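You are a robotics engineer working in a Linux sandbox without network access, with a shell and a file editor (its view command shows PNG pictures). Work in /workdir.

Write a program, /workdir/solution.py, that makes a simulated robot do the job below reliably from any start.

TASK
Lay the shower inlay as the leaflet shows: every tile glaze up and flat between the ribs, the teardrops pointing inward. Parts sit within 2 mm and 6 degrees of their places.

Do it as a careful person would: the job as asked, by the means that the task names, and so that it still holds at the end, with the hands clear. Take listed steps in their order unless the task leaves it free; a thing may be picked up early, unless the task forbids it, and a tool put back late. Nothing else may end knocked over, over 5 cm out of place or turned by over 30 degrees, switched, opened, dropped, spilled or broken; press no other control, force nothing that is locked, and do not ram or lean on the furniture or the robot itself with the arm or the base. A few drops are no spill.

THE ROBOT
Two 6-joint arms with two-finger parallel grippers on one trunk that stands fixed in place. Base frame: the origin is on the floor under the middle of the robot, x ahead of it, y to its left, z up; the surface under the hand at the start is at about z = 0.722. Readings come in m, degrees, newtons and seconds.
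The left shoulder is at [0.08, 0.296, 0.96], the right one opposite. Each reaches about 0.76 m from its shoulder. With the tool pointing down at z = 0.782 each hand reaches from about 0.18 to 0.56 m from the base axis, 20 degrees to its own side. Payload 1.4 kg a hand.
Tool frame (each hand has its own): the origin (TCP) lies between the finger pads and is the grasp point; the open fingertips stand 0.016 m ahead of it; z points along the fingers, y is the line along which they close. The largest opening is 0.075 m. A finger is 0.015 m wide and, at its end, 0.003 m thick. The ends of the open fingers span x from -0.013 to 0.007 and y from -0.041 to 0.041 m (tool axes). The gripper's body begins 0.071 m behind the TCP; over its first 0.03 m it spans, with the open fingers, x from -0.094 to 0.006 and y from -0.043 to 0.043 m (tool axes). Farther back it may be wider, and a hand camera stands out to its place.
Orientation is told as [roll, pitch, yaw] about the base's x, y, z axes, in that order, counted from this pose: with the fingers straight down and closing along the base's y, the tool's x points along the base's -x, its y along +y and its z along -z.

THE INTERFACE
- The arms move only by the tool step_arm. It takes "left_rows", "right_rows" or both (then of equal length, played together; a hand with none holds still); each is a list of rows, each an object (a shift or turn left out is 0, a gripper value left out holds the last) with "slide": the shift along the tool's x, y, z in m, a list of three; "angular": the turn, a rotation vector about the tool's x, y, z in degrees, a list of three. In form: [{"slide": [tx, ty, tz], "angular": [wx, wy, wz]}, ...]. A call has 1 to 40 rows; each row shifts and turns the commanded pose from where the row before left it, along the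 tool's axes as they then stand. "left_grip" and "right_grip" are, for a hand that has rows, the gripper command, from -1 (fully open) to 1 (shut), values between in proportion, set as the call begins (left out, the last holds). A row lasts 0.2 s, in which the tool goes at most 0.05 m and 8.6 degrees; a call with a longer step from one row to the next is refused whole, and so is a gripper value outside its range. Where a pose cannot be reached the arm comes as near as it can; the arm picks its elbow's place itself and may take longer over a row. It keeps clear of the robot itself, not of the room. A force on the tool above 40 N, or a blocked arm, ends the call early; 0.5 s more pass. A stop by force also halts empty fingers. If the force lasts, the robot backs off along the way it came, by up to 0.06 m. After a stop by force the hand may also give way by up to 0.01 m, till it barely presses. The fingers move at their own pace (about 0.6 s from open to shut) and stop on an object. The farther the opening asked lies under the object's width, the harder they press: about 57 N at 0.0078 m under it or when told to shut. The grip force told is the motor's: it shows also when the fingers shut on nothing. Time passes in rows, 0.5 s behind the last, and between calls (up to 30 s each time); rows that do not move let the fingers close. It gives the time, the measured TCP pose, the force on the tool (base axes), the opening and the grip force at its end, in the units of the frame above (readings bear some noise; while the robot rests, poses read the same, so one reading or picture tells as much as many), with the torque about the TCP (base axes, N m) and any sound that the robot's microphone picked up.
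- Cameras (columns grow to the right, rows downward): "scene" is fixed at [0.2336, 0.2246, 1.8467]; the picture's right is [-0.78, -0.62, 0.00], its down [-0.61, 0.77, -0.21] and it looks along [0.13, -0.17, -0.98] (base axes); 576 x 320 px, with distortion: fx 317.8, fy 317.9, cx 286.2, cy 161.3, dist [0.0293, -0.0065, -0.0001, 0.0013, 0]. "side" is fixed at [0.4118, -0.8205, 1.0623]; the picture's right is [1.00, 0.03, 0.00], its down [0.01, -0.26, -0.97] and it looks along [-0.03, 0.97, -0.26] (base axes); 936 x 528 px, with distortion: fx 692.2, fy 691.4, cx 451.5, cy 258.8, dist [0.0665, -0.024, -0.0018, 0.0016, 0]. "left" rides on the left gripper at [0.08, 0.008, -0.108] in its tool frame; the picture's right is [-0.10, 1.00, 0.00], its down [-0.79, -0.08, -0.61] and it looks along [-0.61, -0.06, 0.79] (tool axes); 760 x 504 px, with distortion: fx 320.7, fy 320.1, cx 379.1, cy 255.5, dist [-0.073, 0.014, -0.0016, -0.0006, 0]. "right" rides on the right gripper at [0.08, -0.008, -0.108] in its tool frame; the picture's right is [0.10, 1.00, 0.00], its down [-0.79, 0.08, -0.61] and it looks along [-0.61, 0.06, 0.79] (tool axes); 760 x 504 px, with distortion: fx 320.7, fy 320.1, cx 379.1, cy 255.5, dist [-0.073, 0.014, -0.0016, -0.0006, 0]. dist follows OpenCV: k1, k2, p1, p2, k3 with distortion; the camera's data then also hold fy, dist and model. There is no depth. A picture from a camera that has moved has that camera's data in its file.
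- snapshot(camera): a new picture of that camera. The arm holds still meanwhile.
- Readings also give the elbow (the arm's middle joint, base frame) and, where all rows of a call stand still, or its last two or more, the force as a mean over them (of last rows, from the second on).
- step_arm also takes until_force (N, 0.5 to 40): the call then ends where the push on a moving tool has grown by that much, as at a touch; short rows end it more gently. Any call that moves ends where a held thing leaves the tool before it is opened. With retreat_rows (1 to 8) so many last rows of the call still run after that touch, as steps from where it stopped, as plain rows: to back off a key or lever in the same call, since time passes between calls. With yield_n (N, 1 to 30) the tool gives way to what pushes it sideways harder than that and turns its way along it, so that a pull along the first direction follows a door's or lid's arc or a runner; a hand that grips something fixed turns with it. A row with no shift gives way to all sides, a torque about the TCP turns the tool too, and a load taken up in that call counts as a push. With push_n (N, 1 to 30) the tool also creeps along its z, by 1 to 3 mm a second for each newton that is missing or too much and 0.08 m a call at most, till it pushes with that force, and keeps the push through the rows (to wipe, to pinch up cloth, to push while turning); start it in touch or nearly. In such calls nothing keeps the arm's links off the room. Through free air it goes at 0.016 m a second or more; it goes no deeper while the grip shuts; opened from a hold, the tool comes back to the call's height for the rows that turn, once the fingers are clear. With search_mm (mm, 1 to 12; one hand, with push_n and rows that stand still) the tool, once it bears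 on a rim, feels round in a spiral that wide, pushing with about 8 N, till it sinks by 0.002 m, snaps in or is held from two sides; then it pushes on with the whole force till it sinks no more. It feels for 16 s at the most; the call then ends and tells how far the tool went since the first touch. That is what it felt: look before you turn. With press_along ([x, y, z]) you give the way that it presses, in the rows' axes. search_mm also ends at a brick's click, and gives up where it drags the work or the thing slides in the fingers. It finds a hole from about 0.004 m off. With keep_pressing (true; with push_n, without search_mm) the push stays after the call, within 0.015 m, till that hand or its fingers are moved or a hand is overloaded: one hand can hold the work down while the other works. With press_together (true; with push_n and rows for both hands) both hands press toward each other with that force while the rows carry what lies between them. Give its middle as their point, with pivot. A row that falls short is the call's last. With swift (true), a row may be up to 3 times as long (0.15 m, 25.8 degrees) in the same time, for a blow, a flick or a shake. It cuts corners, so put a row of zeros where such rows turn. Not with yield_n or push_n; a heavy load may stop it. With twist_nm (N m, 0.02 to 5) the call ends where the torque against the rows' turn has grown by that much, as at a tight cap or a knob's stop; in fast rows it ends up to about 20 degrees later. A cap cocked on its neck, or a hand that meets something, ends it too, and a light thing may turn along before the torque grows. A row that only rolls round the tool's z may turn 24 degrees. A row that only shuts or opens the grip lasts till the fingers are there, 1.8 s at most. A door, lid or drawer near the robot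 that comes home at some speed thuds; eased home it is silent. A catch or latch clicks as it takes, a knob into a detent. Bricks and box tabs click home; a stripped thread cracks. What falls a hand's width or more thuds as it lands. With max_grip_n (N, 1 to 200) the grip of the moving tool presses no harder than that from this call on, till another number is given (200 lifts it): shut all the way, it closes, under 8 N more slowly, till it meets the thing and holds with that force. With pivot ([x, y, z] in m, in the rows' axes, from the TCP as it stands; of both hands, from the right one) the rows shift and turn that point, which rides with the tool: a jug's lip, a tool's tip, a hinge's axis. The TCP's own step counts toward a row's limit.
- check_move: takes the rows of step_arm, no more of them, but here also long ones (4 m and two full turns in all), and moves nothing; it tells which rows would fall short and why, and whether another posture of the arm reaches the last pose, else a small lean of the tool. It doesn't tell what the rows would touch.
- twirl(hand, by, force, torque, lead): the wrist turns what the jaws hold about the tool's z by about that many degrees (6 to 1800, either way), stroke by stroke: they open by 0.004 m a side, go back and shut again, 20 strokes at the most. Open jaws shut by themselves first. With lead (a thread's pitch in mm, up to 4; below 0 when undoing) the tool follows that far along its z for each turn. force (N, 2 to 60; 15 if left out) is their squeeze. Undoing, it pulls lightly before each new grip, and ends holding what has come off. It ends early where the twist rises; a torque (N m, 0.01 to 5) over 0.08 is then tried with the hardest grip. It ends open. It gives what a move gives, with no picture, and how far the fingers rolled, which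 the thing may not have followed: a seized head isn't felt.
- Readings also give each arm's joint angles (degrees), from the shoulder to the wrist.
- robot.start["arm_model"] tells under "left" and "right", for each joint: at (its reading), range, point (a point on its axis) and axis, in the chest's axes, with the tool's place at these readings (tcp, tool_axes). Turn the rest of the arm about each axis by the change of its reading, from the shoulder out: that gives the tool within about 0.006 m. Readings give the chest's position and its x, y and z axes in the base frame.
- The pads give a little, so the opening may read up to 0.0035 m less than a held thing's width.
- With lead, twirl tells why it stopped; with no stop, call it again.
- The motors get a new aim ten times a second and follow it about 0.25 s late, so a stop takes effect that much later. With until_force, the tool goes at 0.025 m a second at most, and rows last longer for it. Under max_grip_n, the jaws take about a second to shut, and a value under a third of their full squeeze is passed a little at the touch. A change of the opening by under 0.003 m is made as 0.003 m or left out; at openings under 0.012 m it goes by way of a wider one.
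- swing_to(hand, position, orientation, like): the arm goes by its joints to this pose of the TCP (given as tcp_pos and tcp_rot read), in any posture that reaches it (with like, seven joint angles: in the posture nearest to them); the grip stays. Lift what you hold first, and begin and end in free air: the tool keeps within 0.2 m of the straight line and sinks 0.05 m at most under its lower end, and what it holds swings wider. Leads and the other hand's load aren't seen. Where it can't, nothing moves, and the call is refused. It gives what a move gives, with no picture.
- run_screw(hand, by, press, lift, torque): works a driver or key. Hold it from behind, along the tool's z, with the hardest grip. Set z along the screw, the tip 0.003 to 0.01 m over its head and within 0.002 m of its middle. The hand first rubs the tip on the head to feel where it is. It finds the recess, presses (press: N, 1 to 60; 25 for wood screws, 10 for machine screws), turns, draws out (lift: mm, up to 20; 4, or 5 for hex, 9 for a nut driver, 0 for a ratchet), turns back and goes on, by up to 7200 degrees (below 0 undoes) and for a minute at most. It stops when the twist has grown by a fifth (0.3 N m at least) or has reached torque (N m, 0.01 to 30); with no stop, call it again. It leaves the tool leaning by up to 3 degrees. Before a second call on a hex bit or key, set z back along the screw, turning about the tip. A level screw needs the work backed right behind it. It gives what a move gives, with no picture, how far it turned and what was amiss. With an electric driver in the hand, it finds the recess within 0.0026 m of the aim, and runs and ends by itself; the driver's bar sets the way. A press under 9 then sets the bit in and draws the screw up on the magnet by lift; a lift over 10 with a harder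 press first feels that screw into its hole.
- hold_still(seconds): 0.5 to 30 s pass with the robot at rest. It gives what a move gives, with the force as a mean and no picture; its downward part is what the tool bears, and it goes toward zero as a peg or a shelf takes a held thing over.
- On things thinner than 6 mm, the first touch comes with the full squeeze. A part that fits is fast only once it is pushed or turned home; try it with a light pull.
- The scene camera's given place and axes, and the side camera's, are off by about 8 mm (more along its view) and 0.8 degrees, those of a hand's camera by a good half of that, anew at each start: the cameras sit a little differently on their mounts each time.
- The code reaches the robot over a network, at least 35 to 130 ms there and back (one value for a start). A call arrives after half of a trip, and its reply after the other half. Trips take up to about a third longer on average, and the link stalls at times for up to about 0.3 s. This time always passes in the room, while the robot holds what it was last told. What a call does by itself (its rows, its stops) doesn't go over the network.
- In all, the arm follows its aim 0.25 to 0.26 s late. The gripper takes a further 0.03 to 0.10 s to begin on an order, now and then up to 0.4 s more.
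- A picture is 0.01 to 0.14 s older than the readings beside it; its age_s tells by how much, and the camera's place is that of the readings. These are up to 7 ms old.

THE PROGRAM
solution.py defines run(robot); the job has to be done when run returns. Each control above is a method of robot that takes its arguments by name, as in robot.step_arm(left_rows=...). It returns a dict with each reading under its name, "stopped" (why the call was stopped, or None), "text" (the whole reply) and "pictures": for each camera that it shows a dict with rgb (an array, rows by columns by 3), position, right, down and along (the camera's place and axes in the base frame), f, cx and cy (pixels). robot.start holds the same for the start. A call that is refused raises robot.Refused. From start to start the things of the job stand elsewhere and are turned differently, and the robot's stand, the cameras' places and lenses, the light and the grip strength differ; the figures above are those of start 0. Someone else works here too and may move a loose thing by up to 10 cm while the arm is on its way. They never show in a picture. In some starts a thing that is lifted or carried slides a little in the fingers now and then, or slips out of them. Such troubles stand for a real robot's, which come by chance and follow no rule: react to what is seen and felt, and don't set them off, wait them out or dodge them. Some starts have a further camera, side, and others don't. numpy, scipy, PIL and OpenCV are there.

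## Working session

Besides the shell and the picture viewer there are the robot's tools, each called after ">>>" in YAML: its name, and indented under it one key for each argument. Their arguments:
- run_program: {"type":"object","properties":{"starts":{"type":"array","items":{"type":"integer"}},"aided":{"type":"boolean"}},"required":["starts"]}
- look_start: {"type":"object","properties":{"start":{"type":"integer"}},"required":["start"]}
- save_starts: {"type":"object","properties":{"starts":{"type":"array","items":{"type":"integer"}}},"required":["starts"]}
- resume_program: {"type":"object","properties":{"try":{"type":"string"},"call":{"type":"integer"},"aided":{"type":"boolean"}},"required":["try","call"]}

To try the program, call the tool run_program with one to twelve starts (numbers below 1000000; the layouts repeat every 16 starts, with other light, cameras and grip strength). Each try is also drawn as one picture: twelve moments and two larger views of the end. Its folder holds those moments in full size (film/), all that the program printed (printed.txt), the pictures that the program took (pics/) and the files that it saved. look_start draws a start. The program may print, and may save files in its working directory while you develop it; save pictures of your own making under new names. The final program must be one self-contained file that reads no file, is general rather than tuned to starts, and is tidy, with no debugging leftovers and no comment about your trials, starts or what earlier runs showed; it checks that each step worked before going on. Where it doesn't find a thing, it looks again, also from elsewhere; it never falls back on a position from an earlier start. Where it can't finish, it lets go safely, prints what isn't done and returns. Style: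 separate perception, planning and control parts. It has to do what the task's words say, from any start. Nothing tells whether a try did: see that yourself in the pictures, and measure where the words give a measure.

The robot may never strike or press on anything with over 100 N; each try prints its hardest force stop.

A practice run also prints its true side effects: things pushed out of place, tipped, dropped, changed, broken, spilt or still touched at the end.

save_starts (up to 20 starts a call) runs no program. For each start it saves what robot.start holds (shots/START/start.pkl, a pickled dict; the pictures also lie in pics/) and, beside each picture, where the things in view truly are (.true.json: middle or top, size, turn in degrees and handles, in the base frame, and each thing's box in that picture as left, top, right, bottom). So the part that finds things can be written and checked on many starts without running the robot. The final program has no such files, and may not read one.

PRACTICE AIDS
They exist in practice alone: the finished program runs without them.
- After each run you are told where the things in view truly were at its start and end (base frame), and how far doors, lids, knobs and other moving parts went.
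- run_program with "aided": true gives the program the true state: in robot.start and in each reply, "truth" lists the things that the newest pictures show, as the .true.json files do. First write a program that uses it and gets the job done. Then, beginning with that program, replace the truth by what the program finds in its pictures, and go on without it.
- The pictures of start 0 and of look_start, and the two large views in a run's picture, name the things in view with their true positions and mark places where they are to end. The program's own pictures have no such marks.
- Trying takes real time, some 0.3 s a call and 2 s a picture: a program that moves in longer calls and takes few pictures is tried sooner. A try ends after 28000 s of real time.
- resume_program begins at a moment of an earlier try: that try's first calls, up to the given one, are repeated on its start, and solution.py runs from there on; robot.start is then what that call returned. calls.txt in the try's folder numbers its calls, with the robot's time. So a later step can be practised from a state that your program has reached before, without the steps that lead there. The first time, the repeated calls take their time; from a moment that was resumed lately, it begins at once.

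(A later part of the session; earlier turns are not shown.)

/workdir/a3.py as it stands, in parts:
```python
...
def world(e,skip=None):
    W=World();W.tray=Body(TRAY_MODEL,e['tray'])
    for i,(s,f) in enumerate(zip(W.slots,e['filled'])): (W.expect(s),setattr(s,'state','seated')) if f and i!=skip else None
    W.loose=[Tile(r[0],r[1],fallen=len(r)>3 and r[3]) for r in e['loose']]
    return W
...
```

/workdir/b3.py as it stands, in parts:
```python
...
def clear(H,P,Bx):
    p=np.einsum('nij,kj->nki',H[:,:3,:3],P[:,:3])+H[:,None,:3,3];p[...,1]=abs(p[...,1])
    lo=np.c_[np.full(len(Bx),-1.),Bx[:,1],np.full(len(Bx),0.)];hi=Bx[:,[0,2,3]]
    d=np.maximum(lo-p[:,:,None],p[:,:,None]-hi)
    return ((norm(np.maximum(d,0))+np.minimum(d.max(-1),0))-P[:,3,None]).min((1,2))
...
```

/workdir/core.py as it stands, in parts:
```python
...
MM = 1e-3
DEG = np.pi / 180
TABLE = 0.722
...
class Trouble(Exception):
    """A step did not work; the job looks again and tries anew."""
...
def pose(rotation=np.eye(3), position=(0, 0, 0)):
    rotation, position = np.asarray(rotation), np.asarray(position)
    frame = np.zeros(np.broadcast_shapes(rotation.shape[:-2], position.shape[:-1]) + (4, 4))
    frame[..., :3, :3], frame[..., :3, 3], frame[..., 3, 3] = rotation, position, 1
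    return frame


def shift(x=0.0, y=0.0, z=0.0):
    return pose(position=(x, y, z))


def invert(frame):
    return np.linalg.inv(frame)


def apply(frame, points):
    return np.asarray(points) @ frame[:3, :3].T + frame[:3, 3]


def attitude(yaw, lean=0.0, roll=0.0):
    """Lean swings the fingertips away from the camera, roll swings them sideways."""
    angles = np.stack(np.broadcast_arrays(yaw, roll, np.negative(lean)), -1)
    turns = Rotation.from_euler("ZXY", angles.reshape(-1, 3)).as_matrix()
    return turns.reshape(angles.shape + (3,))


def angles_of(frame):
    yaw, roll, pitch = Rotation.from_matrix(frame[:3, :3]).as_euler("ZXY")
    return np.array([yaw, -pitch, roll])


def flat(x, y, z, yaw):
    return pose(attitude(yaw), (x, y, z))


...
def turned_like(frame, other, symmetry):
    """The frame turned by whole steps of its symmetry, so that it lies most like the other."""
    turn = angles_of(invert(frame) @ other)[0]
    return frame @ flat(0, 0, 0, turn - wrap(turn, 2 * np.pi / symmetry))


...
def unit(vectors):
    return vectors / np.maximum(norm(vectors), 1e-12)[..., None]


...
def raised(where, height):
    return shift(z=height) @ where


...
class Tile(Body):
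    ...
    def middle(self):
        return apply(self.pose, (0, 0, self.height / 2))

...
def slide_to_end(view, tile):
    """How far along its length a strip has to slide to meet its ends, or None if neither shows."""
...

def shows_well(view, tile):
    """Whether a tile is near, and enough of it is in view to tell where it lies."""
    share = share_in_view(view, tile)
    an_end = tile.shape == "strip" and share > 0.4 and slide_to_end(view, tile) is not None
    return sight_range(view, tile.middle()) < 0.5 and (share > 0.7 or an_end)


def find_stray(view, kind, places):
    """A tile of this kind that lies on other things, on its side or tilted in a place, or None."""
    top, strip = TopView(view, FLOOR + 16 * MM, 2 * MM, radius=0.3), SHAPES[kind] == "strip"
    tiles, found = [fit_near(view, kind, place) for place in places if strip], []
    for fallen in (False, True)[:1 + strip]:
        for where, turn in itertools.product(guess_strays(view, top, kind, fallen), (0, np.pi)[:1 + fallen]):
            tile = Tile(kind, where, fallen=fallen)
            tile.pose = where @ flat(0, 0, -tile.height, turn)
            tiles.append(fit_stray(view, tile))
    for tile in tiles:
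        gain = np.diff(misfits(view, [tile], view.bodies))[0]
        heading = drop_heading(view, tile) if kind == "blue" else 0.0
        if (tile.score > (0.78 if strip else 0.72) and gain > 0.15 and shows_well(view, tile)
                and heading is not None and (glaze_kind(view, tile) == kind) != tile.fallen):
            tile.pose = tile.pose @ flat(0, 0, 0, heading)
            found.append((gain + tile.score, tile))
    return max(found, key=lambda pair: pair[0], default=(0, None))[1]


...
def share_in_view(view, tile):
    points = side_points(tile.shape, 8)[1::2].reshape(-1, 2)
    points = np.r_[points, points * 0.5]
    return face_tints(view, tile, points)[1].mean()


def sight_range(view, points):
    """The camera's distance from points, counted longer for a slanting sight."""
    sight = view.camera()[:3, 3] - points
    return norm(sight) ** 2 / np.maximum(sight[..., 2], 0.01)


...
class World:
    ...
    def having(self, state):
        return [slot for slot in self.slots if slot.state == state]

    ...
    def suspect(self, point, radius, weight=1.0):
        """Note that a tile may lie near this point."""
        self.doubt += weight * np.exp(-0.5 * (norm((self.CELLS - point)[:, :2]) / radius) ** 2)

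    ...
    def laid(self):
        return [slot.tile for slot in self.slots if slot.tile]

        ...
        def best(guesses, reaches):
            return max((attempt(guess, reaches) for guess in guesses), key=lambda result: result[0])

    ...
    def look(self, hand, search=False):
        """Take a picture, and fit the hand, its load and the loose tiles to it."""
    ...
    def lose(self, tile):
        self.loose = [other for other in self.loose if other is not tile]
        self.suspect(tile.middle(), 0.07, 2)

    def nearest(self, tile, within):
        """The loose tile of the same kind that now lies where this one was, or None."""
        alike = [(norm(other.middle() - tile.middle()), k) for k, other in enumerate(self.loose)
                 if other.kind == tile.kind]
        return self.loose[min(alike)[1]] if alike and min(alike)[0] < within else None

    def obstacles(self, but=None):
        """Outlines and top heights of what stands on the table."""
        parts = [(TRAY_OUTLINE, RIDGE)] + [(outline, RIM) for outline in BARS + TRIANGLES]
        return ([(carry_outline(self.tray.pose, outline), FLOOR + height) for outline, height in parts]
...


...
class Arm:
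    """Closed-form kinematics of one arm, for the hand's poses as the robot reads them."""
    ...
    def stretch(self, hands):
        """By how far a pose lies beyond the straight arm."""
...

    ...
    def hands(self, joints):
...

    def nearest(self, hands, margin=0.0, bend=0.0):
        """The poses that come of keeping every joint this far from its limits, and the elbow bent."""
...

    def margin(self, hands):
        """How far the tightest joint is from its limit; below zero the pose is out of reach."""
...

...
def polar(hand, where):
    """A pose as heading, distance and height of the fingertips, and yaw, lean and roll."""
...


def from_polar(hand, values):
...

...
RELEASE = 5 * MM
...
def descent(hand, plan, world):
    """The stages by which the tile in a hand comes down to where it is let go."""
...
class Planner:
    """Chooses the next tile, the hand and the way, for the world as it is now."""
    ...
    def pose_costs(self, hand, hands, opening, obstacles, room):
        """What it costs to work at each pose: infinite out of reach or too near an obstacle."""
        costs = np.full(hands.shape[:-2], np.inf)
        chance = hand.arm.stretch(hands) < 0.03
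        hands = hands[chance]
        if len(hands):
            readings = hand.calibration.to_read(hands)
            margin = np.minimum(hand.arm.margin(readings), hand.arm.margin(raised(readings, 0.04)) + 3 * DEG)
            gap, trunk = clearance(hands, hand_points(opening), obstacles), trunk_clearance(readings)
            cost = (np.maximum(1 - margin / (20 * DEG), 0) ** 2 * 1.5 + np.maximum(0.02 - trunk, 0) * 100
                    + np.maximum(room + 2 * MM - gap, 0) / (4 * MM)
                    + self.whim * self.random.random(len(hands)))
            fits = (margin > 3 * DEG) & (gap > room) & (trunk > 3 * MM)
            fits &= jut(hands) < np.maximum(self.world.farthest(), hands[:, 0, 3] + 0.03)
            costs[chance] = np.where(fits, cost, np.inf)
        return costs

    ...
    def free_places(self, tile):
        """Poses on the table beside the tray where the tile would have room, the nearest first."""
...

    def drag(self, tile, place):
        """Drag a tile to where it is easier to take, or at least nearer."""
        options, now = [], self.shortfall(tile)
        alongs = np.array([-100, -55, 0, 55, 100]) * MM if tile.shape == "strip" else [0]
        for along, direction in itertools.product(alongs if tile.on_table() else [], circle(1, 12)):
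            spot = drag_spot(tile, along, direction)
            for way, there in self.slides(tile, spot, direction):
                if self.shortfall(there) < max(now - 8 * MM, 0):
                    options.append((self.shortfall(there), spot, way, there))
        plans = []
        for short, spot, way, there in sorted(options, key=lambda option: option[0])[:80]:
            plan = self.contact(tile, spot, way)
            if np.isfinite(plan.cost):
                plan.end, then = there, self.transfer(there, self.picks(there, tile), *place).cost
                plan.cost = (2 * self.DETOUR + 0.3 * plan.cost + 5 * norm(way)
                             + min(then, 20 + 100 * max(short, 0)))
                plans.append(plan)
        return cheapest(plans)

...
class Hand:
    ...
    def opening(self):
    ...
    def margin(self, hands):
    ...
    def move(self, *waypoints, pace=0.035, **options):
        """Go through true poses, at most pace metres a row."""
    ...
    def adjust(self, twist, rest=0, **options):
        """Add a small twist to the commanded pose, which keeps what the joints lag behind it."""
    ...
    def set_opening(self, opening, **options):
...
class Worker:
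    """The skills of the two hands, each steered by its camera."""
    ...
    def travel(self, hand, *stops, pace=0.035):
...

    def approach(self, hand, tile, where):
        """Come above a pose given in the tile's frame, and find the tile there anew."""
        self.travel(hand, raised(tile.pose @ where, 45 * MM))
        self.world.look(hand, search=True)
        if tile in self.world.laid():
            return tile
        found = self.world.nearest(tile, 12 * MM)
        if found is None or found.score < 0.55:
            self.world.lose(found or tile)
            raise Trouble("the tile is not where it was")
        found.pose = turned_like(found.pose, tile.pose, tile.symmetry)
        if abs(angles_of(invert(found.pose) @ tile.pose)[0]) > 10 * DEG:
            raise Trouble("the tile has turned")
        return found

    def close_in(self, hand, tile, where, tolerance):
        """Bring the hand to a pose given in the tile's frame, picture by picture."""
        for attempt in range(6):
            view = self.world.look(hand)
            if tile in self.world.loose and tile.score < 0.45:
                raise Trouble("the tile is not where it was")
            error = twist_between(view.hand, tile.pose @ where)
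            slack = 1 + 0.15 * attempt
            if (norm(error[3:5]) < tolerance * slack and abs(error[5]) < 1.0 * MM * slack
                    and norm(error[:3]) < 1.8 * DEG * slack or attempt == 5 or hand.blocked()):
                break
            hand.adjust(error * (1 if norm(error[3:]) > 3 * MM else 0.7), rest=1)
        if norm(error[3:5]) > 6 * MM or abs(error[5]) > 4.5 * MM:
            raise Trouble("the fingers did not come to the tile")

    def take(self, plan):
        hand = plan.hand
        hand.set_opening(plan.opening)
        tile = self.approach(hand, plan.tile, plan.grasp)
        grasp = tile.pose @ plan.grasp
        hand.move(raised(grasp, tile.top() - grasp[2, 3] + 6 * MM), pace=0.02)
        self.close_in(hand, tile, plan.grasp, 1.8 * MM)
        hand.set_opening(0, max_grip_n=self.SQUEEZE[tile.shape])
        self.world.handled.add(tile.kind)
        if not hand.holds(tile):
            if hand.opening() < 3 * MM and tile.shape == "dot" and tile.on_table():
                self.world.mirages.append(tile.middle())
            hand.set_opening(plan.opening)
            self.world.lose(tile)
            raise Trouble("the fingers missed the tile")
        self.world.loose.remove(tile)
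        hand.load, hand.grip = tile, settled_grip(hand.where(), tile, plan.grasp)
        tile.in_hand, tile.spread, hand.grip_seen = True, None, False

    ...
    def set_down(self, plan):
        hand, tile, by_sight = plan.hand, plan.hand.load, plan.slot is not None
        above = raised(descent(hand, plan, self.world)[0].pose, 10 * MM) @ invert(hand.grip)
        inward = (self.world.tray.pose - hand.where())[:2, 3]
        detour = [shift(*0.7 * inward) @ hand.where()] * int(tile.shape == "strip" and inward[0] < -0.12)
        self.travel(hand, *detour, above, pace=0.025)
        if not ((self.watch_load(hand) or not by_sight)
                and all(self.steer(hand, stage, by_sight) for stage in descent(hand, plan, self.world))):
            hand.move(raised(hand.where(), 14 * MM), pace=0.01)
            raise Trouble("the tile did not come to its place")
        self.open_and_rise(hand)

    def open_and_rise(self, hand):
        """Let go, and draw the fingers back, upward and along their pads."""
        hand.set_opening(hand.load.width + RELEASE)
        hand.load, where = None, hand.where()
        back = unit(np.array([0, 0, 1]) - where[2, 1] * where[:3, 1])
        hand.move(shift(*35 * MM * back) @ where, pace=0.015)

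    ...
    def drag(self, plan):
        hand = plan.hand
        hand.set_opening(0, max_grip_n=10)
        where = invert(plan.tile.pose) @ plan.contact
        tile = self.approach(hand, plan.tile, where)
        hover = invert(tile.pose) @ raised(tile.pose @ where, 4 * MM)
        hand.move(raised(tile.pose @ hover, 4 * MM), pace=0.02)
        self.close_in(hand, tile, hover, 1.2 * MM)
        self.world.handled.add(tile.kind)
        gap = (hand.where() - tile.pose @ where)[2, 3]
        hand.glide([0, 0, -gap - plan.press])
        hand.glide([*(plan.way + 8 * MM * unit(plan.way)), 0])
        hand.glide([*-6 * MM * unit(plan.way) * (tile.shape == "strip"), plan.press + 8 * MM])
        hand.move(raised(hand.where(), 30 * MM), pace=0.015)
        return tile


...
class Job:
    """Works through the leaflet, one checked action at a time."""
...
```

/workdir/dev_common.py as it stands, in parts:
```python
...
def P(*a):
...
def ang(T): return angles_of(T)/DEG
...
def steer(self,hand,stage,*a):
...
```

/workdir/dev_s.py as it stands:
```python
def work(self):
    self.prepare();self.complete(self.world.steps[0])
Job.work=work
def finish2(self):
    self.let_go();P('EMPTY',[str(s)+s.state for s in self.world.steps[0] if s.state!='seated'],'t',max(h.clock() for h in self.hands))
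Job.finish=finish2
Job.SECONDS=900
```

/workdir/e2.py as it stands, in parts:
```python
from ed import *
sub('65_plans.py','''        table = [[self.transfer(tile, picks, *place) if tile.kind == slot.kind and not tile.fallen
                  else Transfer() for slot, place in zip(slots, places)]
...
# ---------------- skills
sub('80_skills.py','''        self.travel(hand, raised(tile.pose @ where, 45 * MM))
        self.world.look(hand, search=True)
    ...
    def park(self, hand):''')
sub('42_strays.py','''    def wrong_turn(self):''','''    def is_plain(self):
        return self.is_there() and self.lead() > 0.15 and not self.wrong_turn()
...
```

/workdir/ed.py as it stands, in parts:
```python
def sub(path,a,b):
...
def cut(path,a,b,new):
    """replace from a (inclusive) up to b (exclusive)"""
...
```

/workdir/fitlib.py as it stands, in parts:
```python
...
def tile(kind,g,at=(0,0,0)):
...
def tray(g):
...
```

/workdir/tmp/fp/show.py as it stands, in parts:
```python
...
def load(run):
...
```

```bash
cd /workdir; cat > g2.py <<'EOF'
import re,glob,collections
res=collections.defaultdict(list)
for d in sorted(glob.glob('runs/02[012]_start*')):
    txt=open(d+'/log.txt').read()
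    for blk in re.split(r'(?=^PLAN )',txt,flags=re.M)[1:]:
        kind=blk.split()[1];col=blk.split()[2]
        part=re.split(r'^  took|^TROUBLE|^STRAY|^CHECK',blk,flags=re.M)[0]
        es=[int(x) for x in re.findall(r' z[-\d.]+ e(\d+)',part)]
        if len(es)<2: continue
        e=min(es[1:]) if kind=='take' else min(es[1:-1] or es[1:])
        rest=blk[len(part):]
        bad=rest.startswith('TROUBLE the fingers') or '!! play' in part
        res[kind,'strip' if 'green' in col else 'other'].append((e,bad,len(es),d[5:]))
for k,v in res.items():
    print(k,len(v))
    for lo,hi in ((0,12),(12,16),(16,20),(20,25),(25,30),(30,40),(40,200)):
        s=[x for x in v if lo<=x[0]<hi]
        if s: print('  ',lo,hi,len(s),'bad',sum(x[1] for x in s),'looks %.1f'%(sum(x[2] for x in s)/len(s)),[x[3] for x in s if x[1]][:6])
EOF
python g2.py; grep -h "force on the tool passed" runs/02[012]_start*/log.txt | cut -c1-60,200-300; grep -c "force on the tool passed" runs/02[012]_start*/log.txt | grep -v ":0"
```

```text
('take', 'strip') 109
   0 12 2 bad 1 looks 7.0 ['022_start33']
   12 16 8 bad 0 looks 4.2 []
   16 20 8 bad 0 looks 3.6 []
   20 25 16 bad 0 looks 3.6 []
   25 30 28 bad 0 looks 3.5 []
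   30 40 16 bad 0 looks 3.4 []
   40 200 31 bad 0 looks 3.2 []
('take', 'other') 277
   20 25 1 bad 0 looks 3.0 []
   25 30 10 bad 0 looks 3.5 []
   30 40 25 bad 0 looks 3.6 []
   40 200 241 bad 1 looks 3.2 ['020_start38']
('drag', 'strip') 44
   12 16 1 bad 1 looks 7.0 ['022_start40']
   16 20 2 bad 0 looks 6.0 []
   20 25 2 bad 0 looks 4.0 []
   25 30 15 bad 1 looks 5.5 ['021_start31']
   30 40 16 bad 0 looks 5.4 []
   40 200 8 bad 0 looks 6.5 []
('drag', 'other') 6
   20 25 1 bad 0 looks 7.0 []
   30 40 4 bad 0 looks 6.8 []
   40 200 1 bad 0 looks 4.0 []
  !! play right stopped in row 4 (right hand): the force on 61.01] [ 3.7  1.2 -0.1]
  !! play right stopped in row 4 (right hand): the force on 60.53] [-4.2 -0.9 -3.9]
  !! play left stopped in row 3 (left hand): the force on th] [ 4.  -0.2  0.1]
runs/020_start38/log.txt:2
runs/022_start40/log.txt:1
```

```bash
cd /workdir; cat dev_g.py; cat ed.py; cat build.py; cat src/30_vision.py
```

```text
FAULT=dict(rng=None,n=0)
_sd=Worker.set_down
def set_down(self,plan):
    hand,tile=plan.hand,plan.hand.load
    if FAULT['rng'] is None: FAULT['rng']=np.random.default_rng(int(abs(hand.robot.start['left_tcp_pos'][1])*1e4))
    rng=FAULT['rng'];u=rng.random();key=(tile.kind,)
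    if plan.slot and FAULT['n']<9 and FAULT.get(tile.kind,0)<2 and u<(.45 if tile.shape!='strip' else .3):
        FAULT['n']+=1;FAULT[tile.kind]=FAULT.get(tile.kind,0)+1
        if rng.random()<.33 and tile.shape!='strip':
            goal=plan.goal;a=rng.uniform(0,6.28);d=rng.uniform(2,6)*MM
            plan.goal=goal@flat(d*np.cos(a),d*np.sin(a),4.5*MM,rng.normal(0,5)*DEG);P('FAULT offset',tile.kind,(invert(goal)@plan.goal)[:2,3]/MM,ang(invert(goal)@plan.goal)[0])
            try: return _sd(self,plan)
            finally: plan.goal=goal
        end=raised(plan.goal,30*MM)@invert(hand.grip);a,b=polar(hand,raised(hand.where(),45*MM)),polar(hand,end)
        f=rng.uniform(.15,1);self.travel(hand,from_polar(hand,a+f*(b-a)),pace=.025)
        r=invert(self.world.tray.pose)@hand.where()@hand.grip;P('FAULT drop',tile.kind,r[:3,3]/MM,ang(r))
        hand.set_opening(tile.width+8*MM);hand.set_opening(0)
        raise Trouble('injected slip')
    return _sd(self,plan)
Worker.set_down=set_down
def sub(path,a,b):
    path='/workdir/'+path if path.startswith(('src/','dev_')) else '/workdir/src/'+path
    s=open(path).read(); assert s.count(a)==1,(path,a,s.count(a)); open(path,'w').write(s.replace(a,b))
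def cut(path,a,b,new):
    """replace from a (inclusive) up to b (exclusive)"""
    path='/workdir/'+path if path.startswith(('src/','dev_')) else '/workdir/src/'+path
    s=open(path).read(); assert s.count(a)==1,(path,a,s.count(a)); i=s.index(a); j=len(s) if b is None else s.index(b,i+1)
    open(path,'w').write(s[:i]+new+s[j:])
import glob,sys
parts=sorted(glob.glob('/workdir/src/[0-9]*.py'))
code=''.join(open(p).read() for p in parts).rstrip()+'\n'
open('/workdir/core.py','w').write(code)
for extra in sys.argv[1:]:
    if extra!='final': code+='\n\n'+open(extra).read()
if len(sys.argv)>1: open('/workdir/solution.py','w').write(code)
if len(sys.argv)>1:
    import runpy
    print('run' in runpy.run_path('/workdir/solution.py'),len(code.split('\n')),'lines')
# ======================================================================================
# Perception: pictures and edge fits
# ======================================================================================

OPPONENT = np.array([[0.2, 0.2, 0.2], [0.7, -0.7, 0.0], [0.3, 0.3, -0.6]], np.float32)
TONES = np.array(list(COLOURS.values())) @ OPPONENT.T
GLAZES = [MATERIALS.index(kind) for kind in SHAPES]


def camera_pose(picture):
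    u, _, vt = np.linalg.svd(np.c_[picture["right"], picture["down"], picture["along"]])
    return pose(u @ vt, picture["position"])


def pick_pixels(image, pixels):
    pixels = pixels.astype(np.float32)
    return cv2.remap(image, pixels, None, cv2.INTER_CUBIC, borderMode=cv2.BORDER_REPLICATE)


def tints(rgb):
    """Logarithms of red over green, of blue over green and of green."""
    red, green, blue = np.moveaxis(np.log(np.maximum(rgb, 0, dtype=np.float32) + 8), -1, 0)
    return np.stack([red - green, blue - green, green], -1)


def wood_tint(rgb):
    samples, tint = tints(rgb), tints(np.array(COLOURS["wood"]))
    for width in (0.15, 0.12, 0.1, 0.08):
        near = samples[norm(samples[:, :2] - tint[:2]) < width]
        tint = np.median(near, axis=0) if len(near) > 200 else tint
    return tint


def finger_outlines(opening):
    return [(FINGER + [0, opening / 2, 0]) * [1, side, 1] for side in (-1, 1)]


class View:
    """A hand camera's picture, with the hand's pose and how uncertain that pose is."""

    def __init__(self, picture, hand, covariance, mount, opening):
        self.rgb = np.asarray(picture["rgb"])
        self.tones = cv2.GaussianBlur(self.rgb.astype(np.float32) @ OPPONENT.T, (0, 0), 0.6)
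        self.focal = np.array([picture["f"], picture.get("fy", picture["f"])])
        self.centre = np.array([picture["cx"], picture["cy"]])
        self.distortion = list(picture.get("dist", [0] * 4))[:4]
        self.hand, self.covariance = hand, covariance
        self.mount, self.opening = mount, opening
        self.free = self._beside_gripper()
        self.wood = wood_tint(self.rgb[::6, ::6][self.free[::6, ::6]])
        self.sure = self.on_tray = False
        self.surprise, self.bodies = 0.0, []

    def camera(self):
        return self.hand @ self.mount

    def project(self, points):
        """Pixels of points given in the camera's frame."""
        k1, k2, p1, p2 = self.distortion
        depth = np.maximum(points[..., 2], 1e-3)
        x, y = np.clip(points[..., 0] / depth, -2, 2), np.clip(points[..., 1] / depth, -2, 2)
        r = x * x + y * y
        gain = 1 + r * (k1 + r * k2) + 2 * (p1 * y + p2 * x)
        return np.stack([x * gain + p2 * r, y * gain + p1 * r], -1) * self.focal + self.centre

    def pixels_of(self, points):
        return self.project(apply(invert(self.camera()), points))

    def is_free(self, pixels):
        last = np.array(self.free.shape[::-1]) - 1
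        index = np.clip(np.round(pixels).astype(int), 0, last)
        return self.free[index[..., 1], index[..., 0]]

    def tints_at(self, points):
        """The tints, less the wood's, at a list of points, and which of these points show."""
        pixels = self.pixels_of(points)
        return tints(pick_pixels(self.rgb, pixels[:, None])[:, 0]) - self.wood, self.is_free(pixels)

    def _beside_gripper(self):
        covered = np.zeros(self.rgb.shape[:2], np.uint8)
        covered[[0, -1]] = covered[:, [0, -1]] = 1
        half = max(self.opening / 2 + 25 * MM, 50 * MM)
        body = np.array([[-4 * MM, -half, 70 * MM], [-4 * MM, half, 70 * MM],
                         [60 * MM, half, 110 * MM], [60 * MM, -half, 110 * MM]])
        for outline in finger_outlines(self.opening) + [body]:
            if outline is not body:
                outline = np.r_[outline, outline[[-1, 0]] + [50 * MM, 0, 35 * MM]]
            pixels = self.project(apply(invert(self.mount), outline))
            cv2.fillPoly(covered, [np.round(pixels).astype(np.int32)], 1)
        return cv2.dilate(covered, cv2.getStructuringElement(cv2.MORPH_ELLIPSE, (7, 7))) == 0


def first_hits(solids, directions):
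    """For rays (x, y, 1) from the camera: the index of the nearest solid, or -1, and its depth."""
    order = np.argsort(directions[:, 0])
    rays = np.c_[directions[order], np.ones(len(order))]
    across = rays[:, 0].copy()
    depth, hit = np.full(len(rays), np.inf), np.full(len(rays), -1)
    for number, (solid, frame) in enumerate(solids):
        corners = apply(frame, solid.corners)
        if corners[:, 2].max() < 0.01:
            continue
        outline = corners[:, :2] / np.maximum(corners[:, 2:], 1e-3)
        low, high = outline.min(0), outline.max(0)
        first, last = np.searchsorted(across, (low[0], high[0]))
        down = rays[first:last, 1]
        near = first + np.flatnonzero((down >= low[1]) & (down <= high[1]))
        if not len(near):
            continue
        normals = solid.planes[:, :3] @ frame[:3, :3].T
        slope = normals @ rays[near].T + 1e-12
        reach = (normals @ frame[:3, 3] - solid.planes[:, 3])[:, None] / slope
        enter = np.where(slope < 0, reach, 0).max(0)
        closer = (enter < np.where(slope > 0, reach, np.inf).min(0)) & (enter < depth[near])
        depth[near[closer]], hit[near[closer]] = enter[closer], number
    hit[order], depth[order] = hit.copy(), depth.copy()
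    return hit, depth


def solids_of(bodies, camera):
    frames = [invert(camera) @ body.pose for body in bodies]
    return [(solid, frame) for body, frame in zip(bodies, frames) for solid in body.model.solids]


def materials_of(solids, hit):
    return np.array([solid.material for solid, _ in solids] + [MATERIALS.index("wood")])[hit]


class Edges:
    """The points at which the fitted bodies should show an edge in a view."""

    STEP = 3.0
    PROBES = np.array([-1.6, -0.3, 0.5, 2.0])

    def __init__(self, view, fitted, others):
        bodies = list(fitted) + list(others)
        solids = solids_of(bodies, view.camera())
        first = np.cumsum([0] + [len(body.model.solids) for body in bodies])
        rows = np.concatenate([self._outline(view, body.model, solids[first[k]][1], k, first[k])
                               for k, body in enumerate(fitted)])
        probes = rows[:, 6:8] + self.PROBES[:, None, None] * rows[:, 8:10] / view.focal[0]
        hit = first_hits(solids, probes.reshape(-1, 2))[0].reshape(4, -1)
        material = materials_of(solids, hit)
        rimmed = np.isin(material[1], GLAZES) & (hit[2] == hit[1] - 1)
        clean = ((hit[1] == rows[:, 11]) & (material[0] == material[1])
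                 & (material[1] != material[2]) & ((material[2] == material[3]) | rimmed))
        rows = rows[clean]
        self.points, self.tangents, self.outward = rows[:, :3], rows[:, 3:6], rows[:, 8:10]
        self.owner, _, self.edge = rows[:, 10:].astype(int).T
        self.inside, self.outside = material[1::2, clean]

    def _outline(self, view, model, frame, owner, first):
        sight = invert(frame)[:3, 3] - model.points
        rim = np.flatnonzero((sight * model.left).sum(1) * (sight * model.right).sum(1) < 0)
        points = apply(frame, model.points[rim])
        tangents = model.tangents[rim] @ frame[:3, :3].T
        pixels = view.project(points)
        scale = norm(view.project(points + tangents * MM) - pixels) / MM + 1e-9
        stride = np.clip(np.round(self.STEP / scale / model.SPACING), 1, 99)
        keep = ((points[:, 2] > 0.02) & view.is_free(pixels) & (model.rank[rim] % stride == 0)
                & (model.to_corner[rim] * scale > 1.8))
        rim, points, tangents = rim[keep], points[keep], tangents[keep]
        normal = np.cross(points, tangents)
        bulge = (model.left[rim] + model.right[rim]) @ frame[:3, :3].T
        outward = unit(normal[:, :2]) * np.sign((normal * bulge).sum(1))[:, None]
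        return np.c_[points, tangents, points[:, :2] / points[:, 2:], outward,
                     np.full(len(rim), owner), first + model.solid[rim], model.edge[rim]]

    def place(self, frames, vectors, shifted=True):
        """Carry each point or direction by the frame of the body that it belongs to."""
        own = np.array(frames)[self.owner]
        return np.einsum("nij,nj->ni", own[:, :3, :3], vectors) + own[:, :3, 3] * shifted


def search_edges(view, pixels, normals, contrast, reach):
    """How far along each normal a step of the given colour contrast lies, and how clear it is."""
    steps = np.arange(-reach - 1.5, reach + 1.51, 0.5)
    line = pixels[:, None] + steps[:, None] * normals[:, None]
    along = (normals @ [[0, 1], [-1, 0]])[:, None]
    profile = sum(pick_pixels(view.tones, line + k * along) for k in (-1, 0, 1)) / 3
    level = np.einsum("ntc,nc->nt", profile, unit(contrast))
    fall = level[:, :-4] - level[:, 4:]
    before, here, after = fall[:, :-2], fall[:, 1:-1], fall[:, 2:]
    steps = steps[3:-3]
    merit = here * (here >= before) * (here >= after) * np.exp(-0.5 * (steps / reach) ** 2)
    best = np.arange(len(pixels)), merit.argmax(1)
    bend = np.minimum(before[best] - 2 * here[best] + after[best], -1e-6)
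    offset = steps[best[1]] + np.clip(0.25 * (before[best] - after[best]) / bend, -0.5, 0.5)
    clarity = np.clip((here[best] / np.maximum(norm(contrast), 30) - 0.08) / 0.22, 0, 1)
    return offset, clarity * (merit.max(1) > 0)


def match_edges(view, edges, pixels, normals, reach):
    """Search for a model's edges. A glaze may shine, and what lies beside it may be in shadow."""
    inside, outside = TONES[edges.inside], TONES[edges.outside]
    glazed, on_wood = np.isin(edges.inside, GLAZES), edges.outside == MATERIALS.index("wood")
    within, beyond = pick_pixels(view.tones, pixels + np.multiply.outer((-reach - 1.5, reach + 1.5), normals))
    inside[glazed] = within[glazed]
    outside[glazed & on_wood] *= np.clip(beyond[:, :1] / outside[:, :1], 0.2, 1.4)[glazed & on_wood]
    offset, clarity = search_edges(view, pixels, normals, inside - outside, reach)
    near = np.flatnonzero(glazed & ~on_wood)
    if len(near):
        shadow, depth = search_edges(view, pixels[near], normals[near], (inside - outside / 4)[near], reach)
        better = (depth > clarity[near] + 0.3) | (depth > 0.7) & (np.abs(shadow) < np.abs(offset[near]) - 0.5)
        offset[near[better]], clarity[near[better]] = shadow[better], depth[better]
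    return pixels + offset[:, None] * normals, clarity


def pixel_gradient(view, points, normals):
    base = view.project(points)
    return np.stack([((view.project(points + 1e-6 * axis) - base) * normals).sum(1) * 1e6
                     for axis in np.eye(3)], 1)


def fit(view, bodies, others=(), reaches=(6, 4, 2.5, 2), hold_camera=False):
    """Move the hand and the bodies, each within its spread, till their edges meet the picture's.

    The unknowns are the hand's twist and, for each body, its twist and an offset in pixels
    that takes up the blur. Sets each body's score: the share of its edges that was found, in
    which a short edge counts as much as a long one.
    """
    count = 6 + 7 * len(bodies)
    prior = np.zeros((count, count))
    prior[:6, :6] = np.eye(6) * 1e14 if hold_camera else np.linalg.inv(view.covariance)
    for k, body in enumerate(bodies):
        deviation = np.r_[np.full(6, 1e-7) if body.spread is None else body.spread, 0.2]
        block = slice(6 + 7 * k, 13 + 7 * k)
        axes = np.eye(7)
        axes[:3, :3] = axes[3:6, 3:6] = (view.hand if body.in_hand else body.pose)[:3, :3]
        prior[block, block] = axes @ np.diag(deviation ** -2.0) @ axes.T
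        body.score, body.seen = 0.0, 0
    hand_before, poses_before = view.hand, [body.pose for body in bodies]
    free = np.array([not body.in_hand for body in bodies])
    state, edges = np.zeros(count), None
    for turn, reach in enumerate(reaches):
        if turn % 2 == 0:
            edges = Edges(view, bodies, others)
        if len(edges.owner) < 4:
            return
        frames = [invert(view.camera()) @ body.pose for body in bodies]
        if turn % 2 == 0:
            local = edges.place(invert(frames), edges.points)
            tangents = edges.tangents
        points = edges.place(frames, local)
        pixels = view.project(points)
        normals = unit(view.project(points + 1e-5 * tangents) - pixels) @ [[0, 1], [-1, 0]]
        normals *= np.sign((normals * edges.outward).sum(1))[:, None]
        found, clarity = match_edges(view, edges, pixels, normals, reach)
        for step in range(4):
            camera = view.camera()
            world = edges.place([body.pose for body in bodies], local)
            points = apply(invert(camera), world)
            miss = ((found - view.project(points)) * normals).sum(1) - state[12::7][edges.owner]
            weight = clarity / (1 + (miss / max(0.5, 0.5 * reach * 0.6 ** step)) ** 2)
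            slope = pixel_gradient(view, points, normals) @ camera[:3, :3].T
            origins = np.array([body.pose[:3, 3] for body in bodies])[edges.owner]
            by_hand = -np.c_[np.cross(world - view.hand[:3, 3], slope), slope]
            by_body = np.c_[np.cross(world - origins, slope), slope, np.ones(len(miss))]
            jacobian = np.c_[by_hand * free[edges.owner, None], by_body]
            normal, pull = prior.copy(), -prior @ state
            for k in np.unique(edges.owner):
                own = edges.owner == k
                index = np.r_[:6, 6 + 7 * k:13 + 7 * k]
                weighted = jacobian[own].T * weight[own]
                normal[np.ix_(index, index)] += weighted @ jacobian[own]
                pull[index] += weighted @ miss[own]
            state += np.linalg.solve(normal, pull)
            view.hand = displace(hand_before, state[:6])
            for k, body in enumerate(bodies):
                body.pose = displace(poses_before[k], state[6 + 7 * k:])
                if body.in_hand:
                    body.pose = view.hand @ invert(hand_before) @ body.pose
    if not hold_camera:
        view.covariance = np.linalg.inv(normal)[:6, :6]
    for k, body in enumerate(bodies):
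        own = edges.owner == k
        share = np.minimum(6 / np.bincount(edges.edge[own])[edges.edge[own]], 1)
        body.seen = own.sum()
        body.score = (clarity * (np.abs(miss) < 1))[own] @ share / max(share.sum(), 1)


def finger_points(opening):
    """Points along both fingers' outlines, and the outlines' directions there."""
    points, tangents = [], []
    for side, outline in zip((-1, 1), finger_outlines(opening)):
        for start, end, count in zip(outline, outline[1:], (18, 5, 2, 10, 14)):
            part = np.arange(1, count + 1)[:, None] / (count + 1)
            points.append(start + part * (end - start))
            tangents.append(np.tile(side * (end - start), (count, 1)))
    return np.concatenate(points), unit(np.concatenate(tangents))


def find_mount(views):
    """The camera's pose on the hand, from the fingers' outlines at several openings."""
    def outline(view, frame):
        points, tangents = finger_points(view.opening)
        seen = apply(frame, points)
        pixels = view.project(seen)
        along = view.project(apply(frame, points + 1e-5 * tangents)) - pixels
        return seen, pixels, unit(along) @ [[0, -1], [1, 0]]

    nominal = invert(views[0].mount)
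    lateral, depth = np.arange(-14, 14.1, 1) * MM, np.arange(-32, 32.1, 2) * MM
    grid = np.array(list(itertools.product(lateral, lateral, depth)))
    merit = 0
    for view in views:
        seen, _, normals = outline(view, nominal)
        light = cv2.GaussianBlur(np.minimum(view.tones[..., 0], 70), (0, 0), 1.5)
        pixels = view.project(seen[::2] + grid[:, None]).astype(np.float32)
        for axis, gradient in enumerate(np.gradient(light)[::-1]):
            merit = merit + cv2.remap(gradient, pixels, None, cv2.INTER_LINEAR) @ normals[::2, axis]
    state = np.r_[0, 0, 0, grid[merit.argmax()]]
    prior = np.diag(np.r_[[0.5 * DEG] * 3, [8 * MM] * 3] ** -2.0)
    for reach in (4, 3, 3, 2, 2, 2):
        frame = displace(nominal, state)
        normal, pull, hits = prior.copy(), -prior @ state, []
        for view in views:
            seen, pixels, normals = outline(view, frame)
            darker = np.tile([-40.0, 0, 0], (len(seen), 1))
            miss, clarity = search_edges(view, pixels, normals, darker, reach)
            slope = pixel_gradient(view, seen, normals)
            jacobian = np.c_[np.cross(seen - frame[:3, 3], slope), slope]
            weighted = jacobian.T * 4 * clarity / (1 + (2 * miss / reach) ** 2)
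            normal += weighted @ jacobian
            pull += weighted @ miss
            hits.append(clarity * (np.abs(miss) < 0.8))
        state += np.linalg.solve(normal, pull)
    return invert(displace(nominal, state)), np.mean(hits)
```

```bash
cd /workdir; cp -r src src_022; cat > tmp/p.py <<'EOF'
from ed import *
cut('42_strays.py','def shows_well','def find_stray','''def shows_well(view, tile):
    """Whether a tile is near, and enough of it is in view to tell where it lies."""
    share = share_in_view(view, tile)
    enough = share > 0.4 and slide_to_end(view, tile) is not None if tile.shape == "strip" else share > 0.7
    return enough and sight_range(view, tile.middle()) < 0.5


''')
cut('80_skills.py','    def approach(','    def close_in','''    def approach(self, hand, tile, where):
        """Come above a pose given in the tile's frame; gives the tile as it is found there, and the view."""
        self.travel(hand, raised(tile.pose @ where, 45 * MM))
        view = self.world.look(hand, search=True)
        if tile in self.world.laid():
            return tile, view
        found = self.world.nearest(tile, 12 * MM)
        if found is None or found.score < 0.55:
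            self.world.lose(found or tile)
            raise Trouble("the tile is not where it was")
        found.pose = turned_like(found.pose, tile.pose, tile.symmetry)
        if abs(angles_of(invert(found.pose) @ tile.pose)[0]) > 10 * DEG:
            raise Trouble("the tile has turned")
        return found, view

''')
sub('80_skills.py','''        tile = self.approach(hand, plan.tile, plan.grasp)
        grasp = tile.pose @ plan.grasp
''','''        tile, view = self.approach(hand, plan.tile, plan.grasp)
        slide = slide_to_end(view, tile) if tile.shape == "strip" else 0.0
        if slide is None:
            self.world.lose(tile)
            raise Trouble("neither end of the strip shows")
        tile.pose = tile.pose @ shift(slide)
        grasp = tile.pose @ plan.grasp
        if abs(slide) > 12 * MM or hand.margin(grasp) < 0:
            raise Trouble("the grasp has to be chosen anew")
''')
sub('80_skills.py','tile = self.approach(hand, plan.tile, where)','tile, _ = self.approach(hand, plan.tile, where)')
cut('80_skills.py','    def open_and_rise','    def drag(','''    def release(self, hand):
        hand.set_opening(hand.load.width + RELEASE)
        hand.load = None

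    def withdraw(self, hand):
        """Draw the fingers back, upward and along their pads."""
        where = hand.where()
        back = unit(np.array([0, 0, 1]) - where[2, 1] * where[:3, 1])
        hand.move(shift(*35 * MM * back) @ where, pace=0.015)

    def let_go(self, hand):
        """After a mishap: lower whatever is still held till it touches, and come clear."""
        if hand.load:
            if hand.opening() > 5 * MM:
                hand.adjust(np.r_[0, 0, 0, 0, 0, TABLE - hand.where()[2, 3]], until_force=8)
            self.world.suspect(apply(hand.where(), hand.grip[:3, 3]), 0.05, 5)
            self.release(hand)
        if hand.where()[2, 3] < self.CRUISE - 10 * MM:
            self.withdraw(hand)

''')
sub('80_skills.py','''        self.open_and_rise(hand)

    def release''','''        self.release(hand)
        self.withdraw(hand)

    def release''')
sub('65_plans.py','''                    + np.maximum(room + 2 * MM - gap, 0) / (4 * MM)
''','''                    + np.maximum(hand.arm.stretch(readings) / (4 * MM) + 3, 0) ** 2
                    + np.maximum(room + 2 * MM - gap, 0) / (4 * MM)
''')
EOF
PYTHONPATH=. python tmp/p.py; python build.py; cat f7.py; python - <<'EOF'
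from core import *
import pickle
st=pickle.load(open('shots/0/start.pkl','rb'));a=Arm(st,'left');print(a.links)
for e in (12,15,20,25,30): print(e,a.stretch(a.hands(np.array([0,60,e,30,0,0])*DEG))/MM)
EOF
```

```text
from a3 import *
import pickle
class R:
    start=pickle.load(open('shots/15/start.pkl','rb'))
class H:
    def __init__(s,side):
        s.side=side;s.arm=Arm(R.start,side);s.calibration=Calibration(s.arm,flat(.33,.3 if side=='left' else -.3,.9,0));s.parked=True
    def margin(s,h): return s.arm.margin(h)
hands=[H('left'),H('right')]
def show(p):
    if not np.isfinite(p.cost): return 'NO PLAN'
    if isinstance(p,Drag): return f'drag {p.hand.side} {p.cost:.1f} way {p.way/MM}'
    return f'take {p.hand.side} {p.cost:.1f} grasp {angles_of(p.grasp)/DEG} {(p.grasp[:3,3]/MM).round(1)} -> {p.slot or p.goal[:2,3]/MM}'
if __name__=='__main__':
  L=load('021_start31');e=L[44]
  for si in (0,1):
    for dx,dy in [(0,-4.5),(0,4.5),(0,2.2),(0,-2.2),(3,0)]:
        W=world(e);W.loose=[t for t in W.loose if t.kind!='green'];W.expect(W.slots[1-si]);W.slots[1-si].state='seated';s=W.slots[si];s.tile,s.state=None,'empty'
        t=Tile('green',W.place_of(s)@shift(dx*MM,dy*MM));t.pose=lay_on(t,W.bodies());W.loose.append(t)
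        t0=time.time();p=Planner(W,hands).choose(W.steps[0]);print(si,dx,dy,(angles_of(t.pose)/DEG).round(0),round((t.pose[2,3]-FLOOR)/MM,1),show(p),f'{time.time()-t0:.0f}s')
[0.26398163 0.25226066 0.07393785]
12 -2.82656743084031
15 -4.414237840019264
20 -7.83880623832367
25 -12.23061890951349
30 -17.581301776850967
```

```bash
cd /workdir; cat > dev_h.py <<'EOF'
FAULT=dict(rng=None,done=set())
_sd=Worker.set_down
def set_down(self,plan):
    hand,tile=plan.hand,plan.hand.load;W=self.world
    if FAULT['rng'] is None: FAULT['rng']=np.random.default_rng(int(abs(hand.robot.start['left_tcp_pos'][1])*1e4)+1)
    rng=FAULT['rng'];k=len(W.having('seated'))
    if not plan.slot or k in FAULT['done']: return _sd(self,plan)
    FAULT['done'].add(k);mode=rng.choice(['side','offset','drop'],p=[.45,.25,.3])
    if mode=='side':
        pl=Planner(W,self.hands);best=(np.inf,None)
        for there in itertools.islice(pl.free_places(tile),300):
            for s in (-1,1):
                g=there.pose@shift(0,0,9*MM)@pose(attitude(0.,0.,s*52*DEG));h=g@invert(hand.grip)
                c=pl.pose_costs(hand,h[None],tile.width+8*MM,W.obstacles(),MM)[0]+3*rng.random()
                if c<best[0]: best=(c,h)
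        if best[1] is None: mode='drop'
        else: self.travel(hand,raised(best[1],10*MM),pace=.025);W.look(hand);hand.move(best[1],pace=.01)
    if mode=='offset':
        a=rng.uniform(0,6.28);d=rng.uniform(2,6)*MM
        g=plan.goal@flat(d*np.cos(a),d*np.sin(a),12*MM,rng.normal(0,1.5)*DEG);st=descent(hand,plan,W)[0]
        self.travel(hand,raised(st.pose,10*MM)@invert(hand.grip),pace=.025);W.look(hand)
        st.pose=shift(d*np.cos(a),d*np.sin(a))@st.pose;self.steer(hand,st,True)
    if mode=='drop':
        end=raised(plan.goal,30*MM)@invert(hand.grip);a,b=polar(hand,raised(hand.where(),55*MM)),polar(hand,end)
        f=rng.uniform(.3,1);self.travel(hand,from_polar(hand,a+f*(b-a)),pace=.025)
    r=invert(W.tray.pose)@hand.where()@hand.grip;P('FAULT',mode,tile.kind,r[:3,3]/MM,ang(r))
    hand.set_opening(tile.width+10*MM);hand.move(raised(hand.where(),25*MM),pace=.015);hand.set_opening(0)
    raise Trouble('injected slip')
Worker.set_down=set_down
Job.SECONDS=1500
EOF
python build.py dev_common.py dev_s.py dev_h.py
```

```text
True 2733 lines
```

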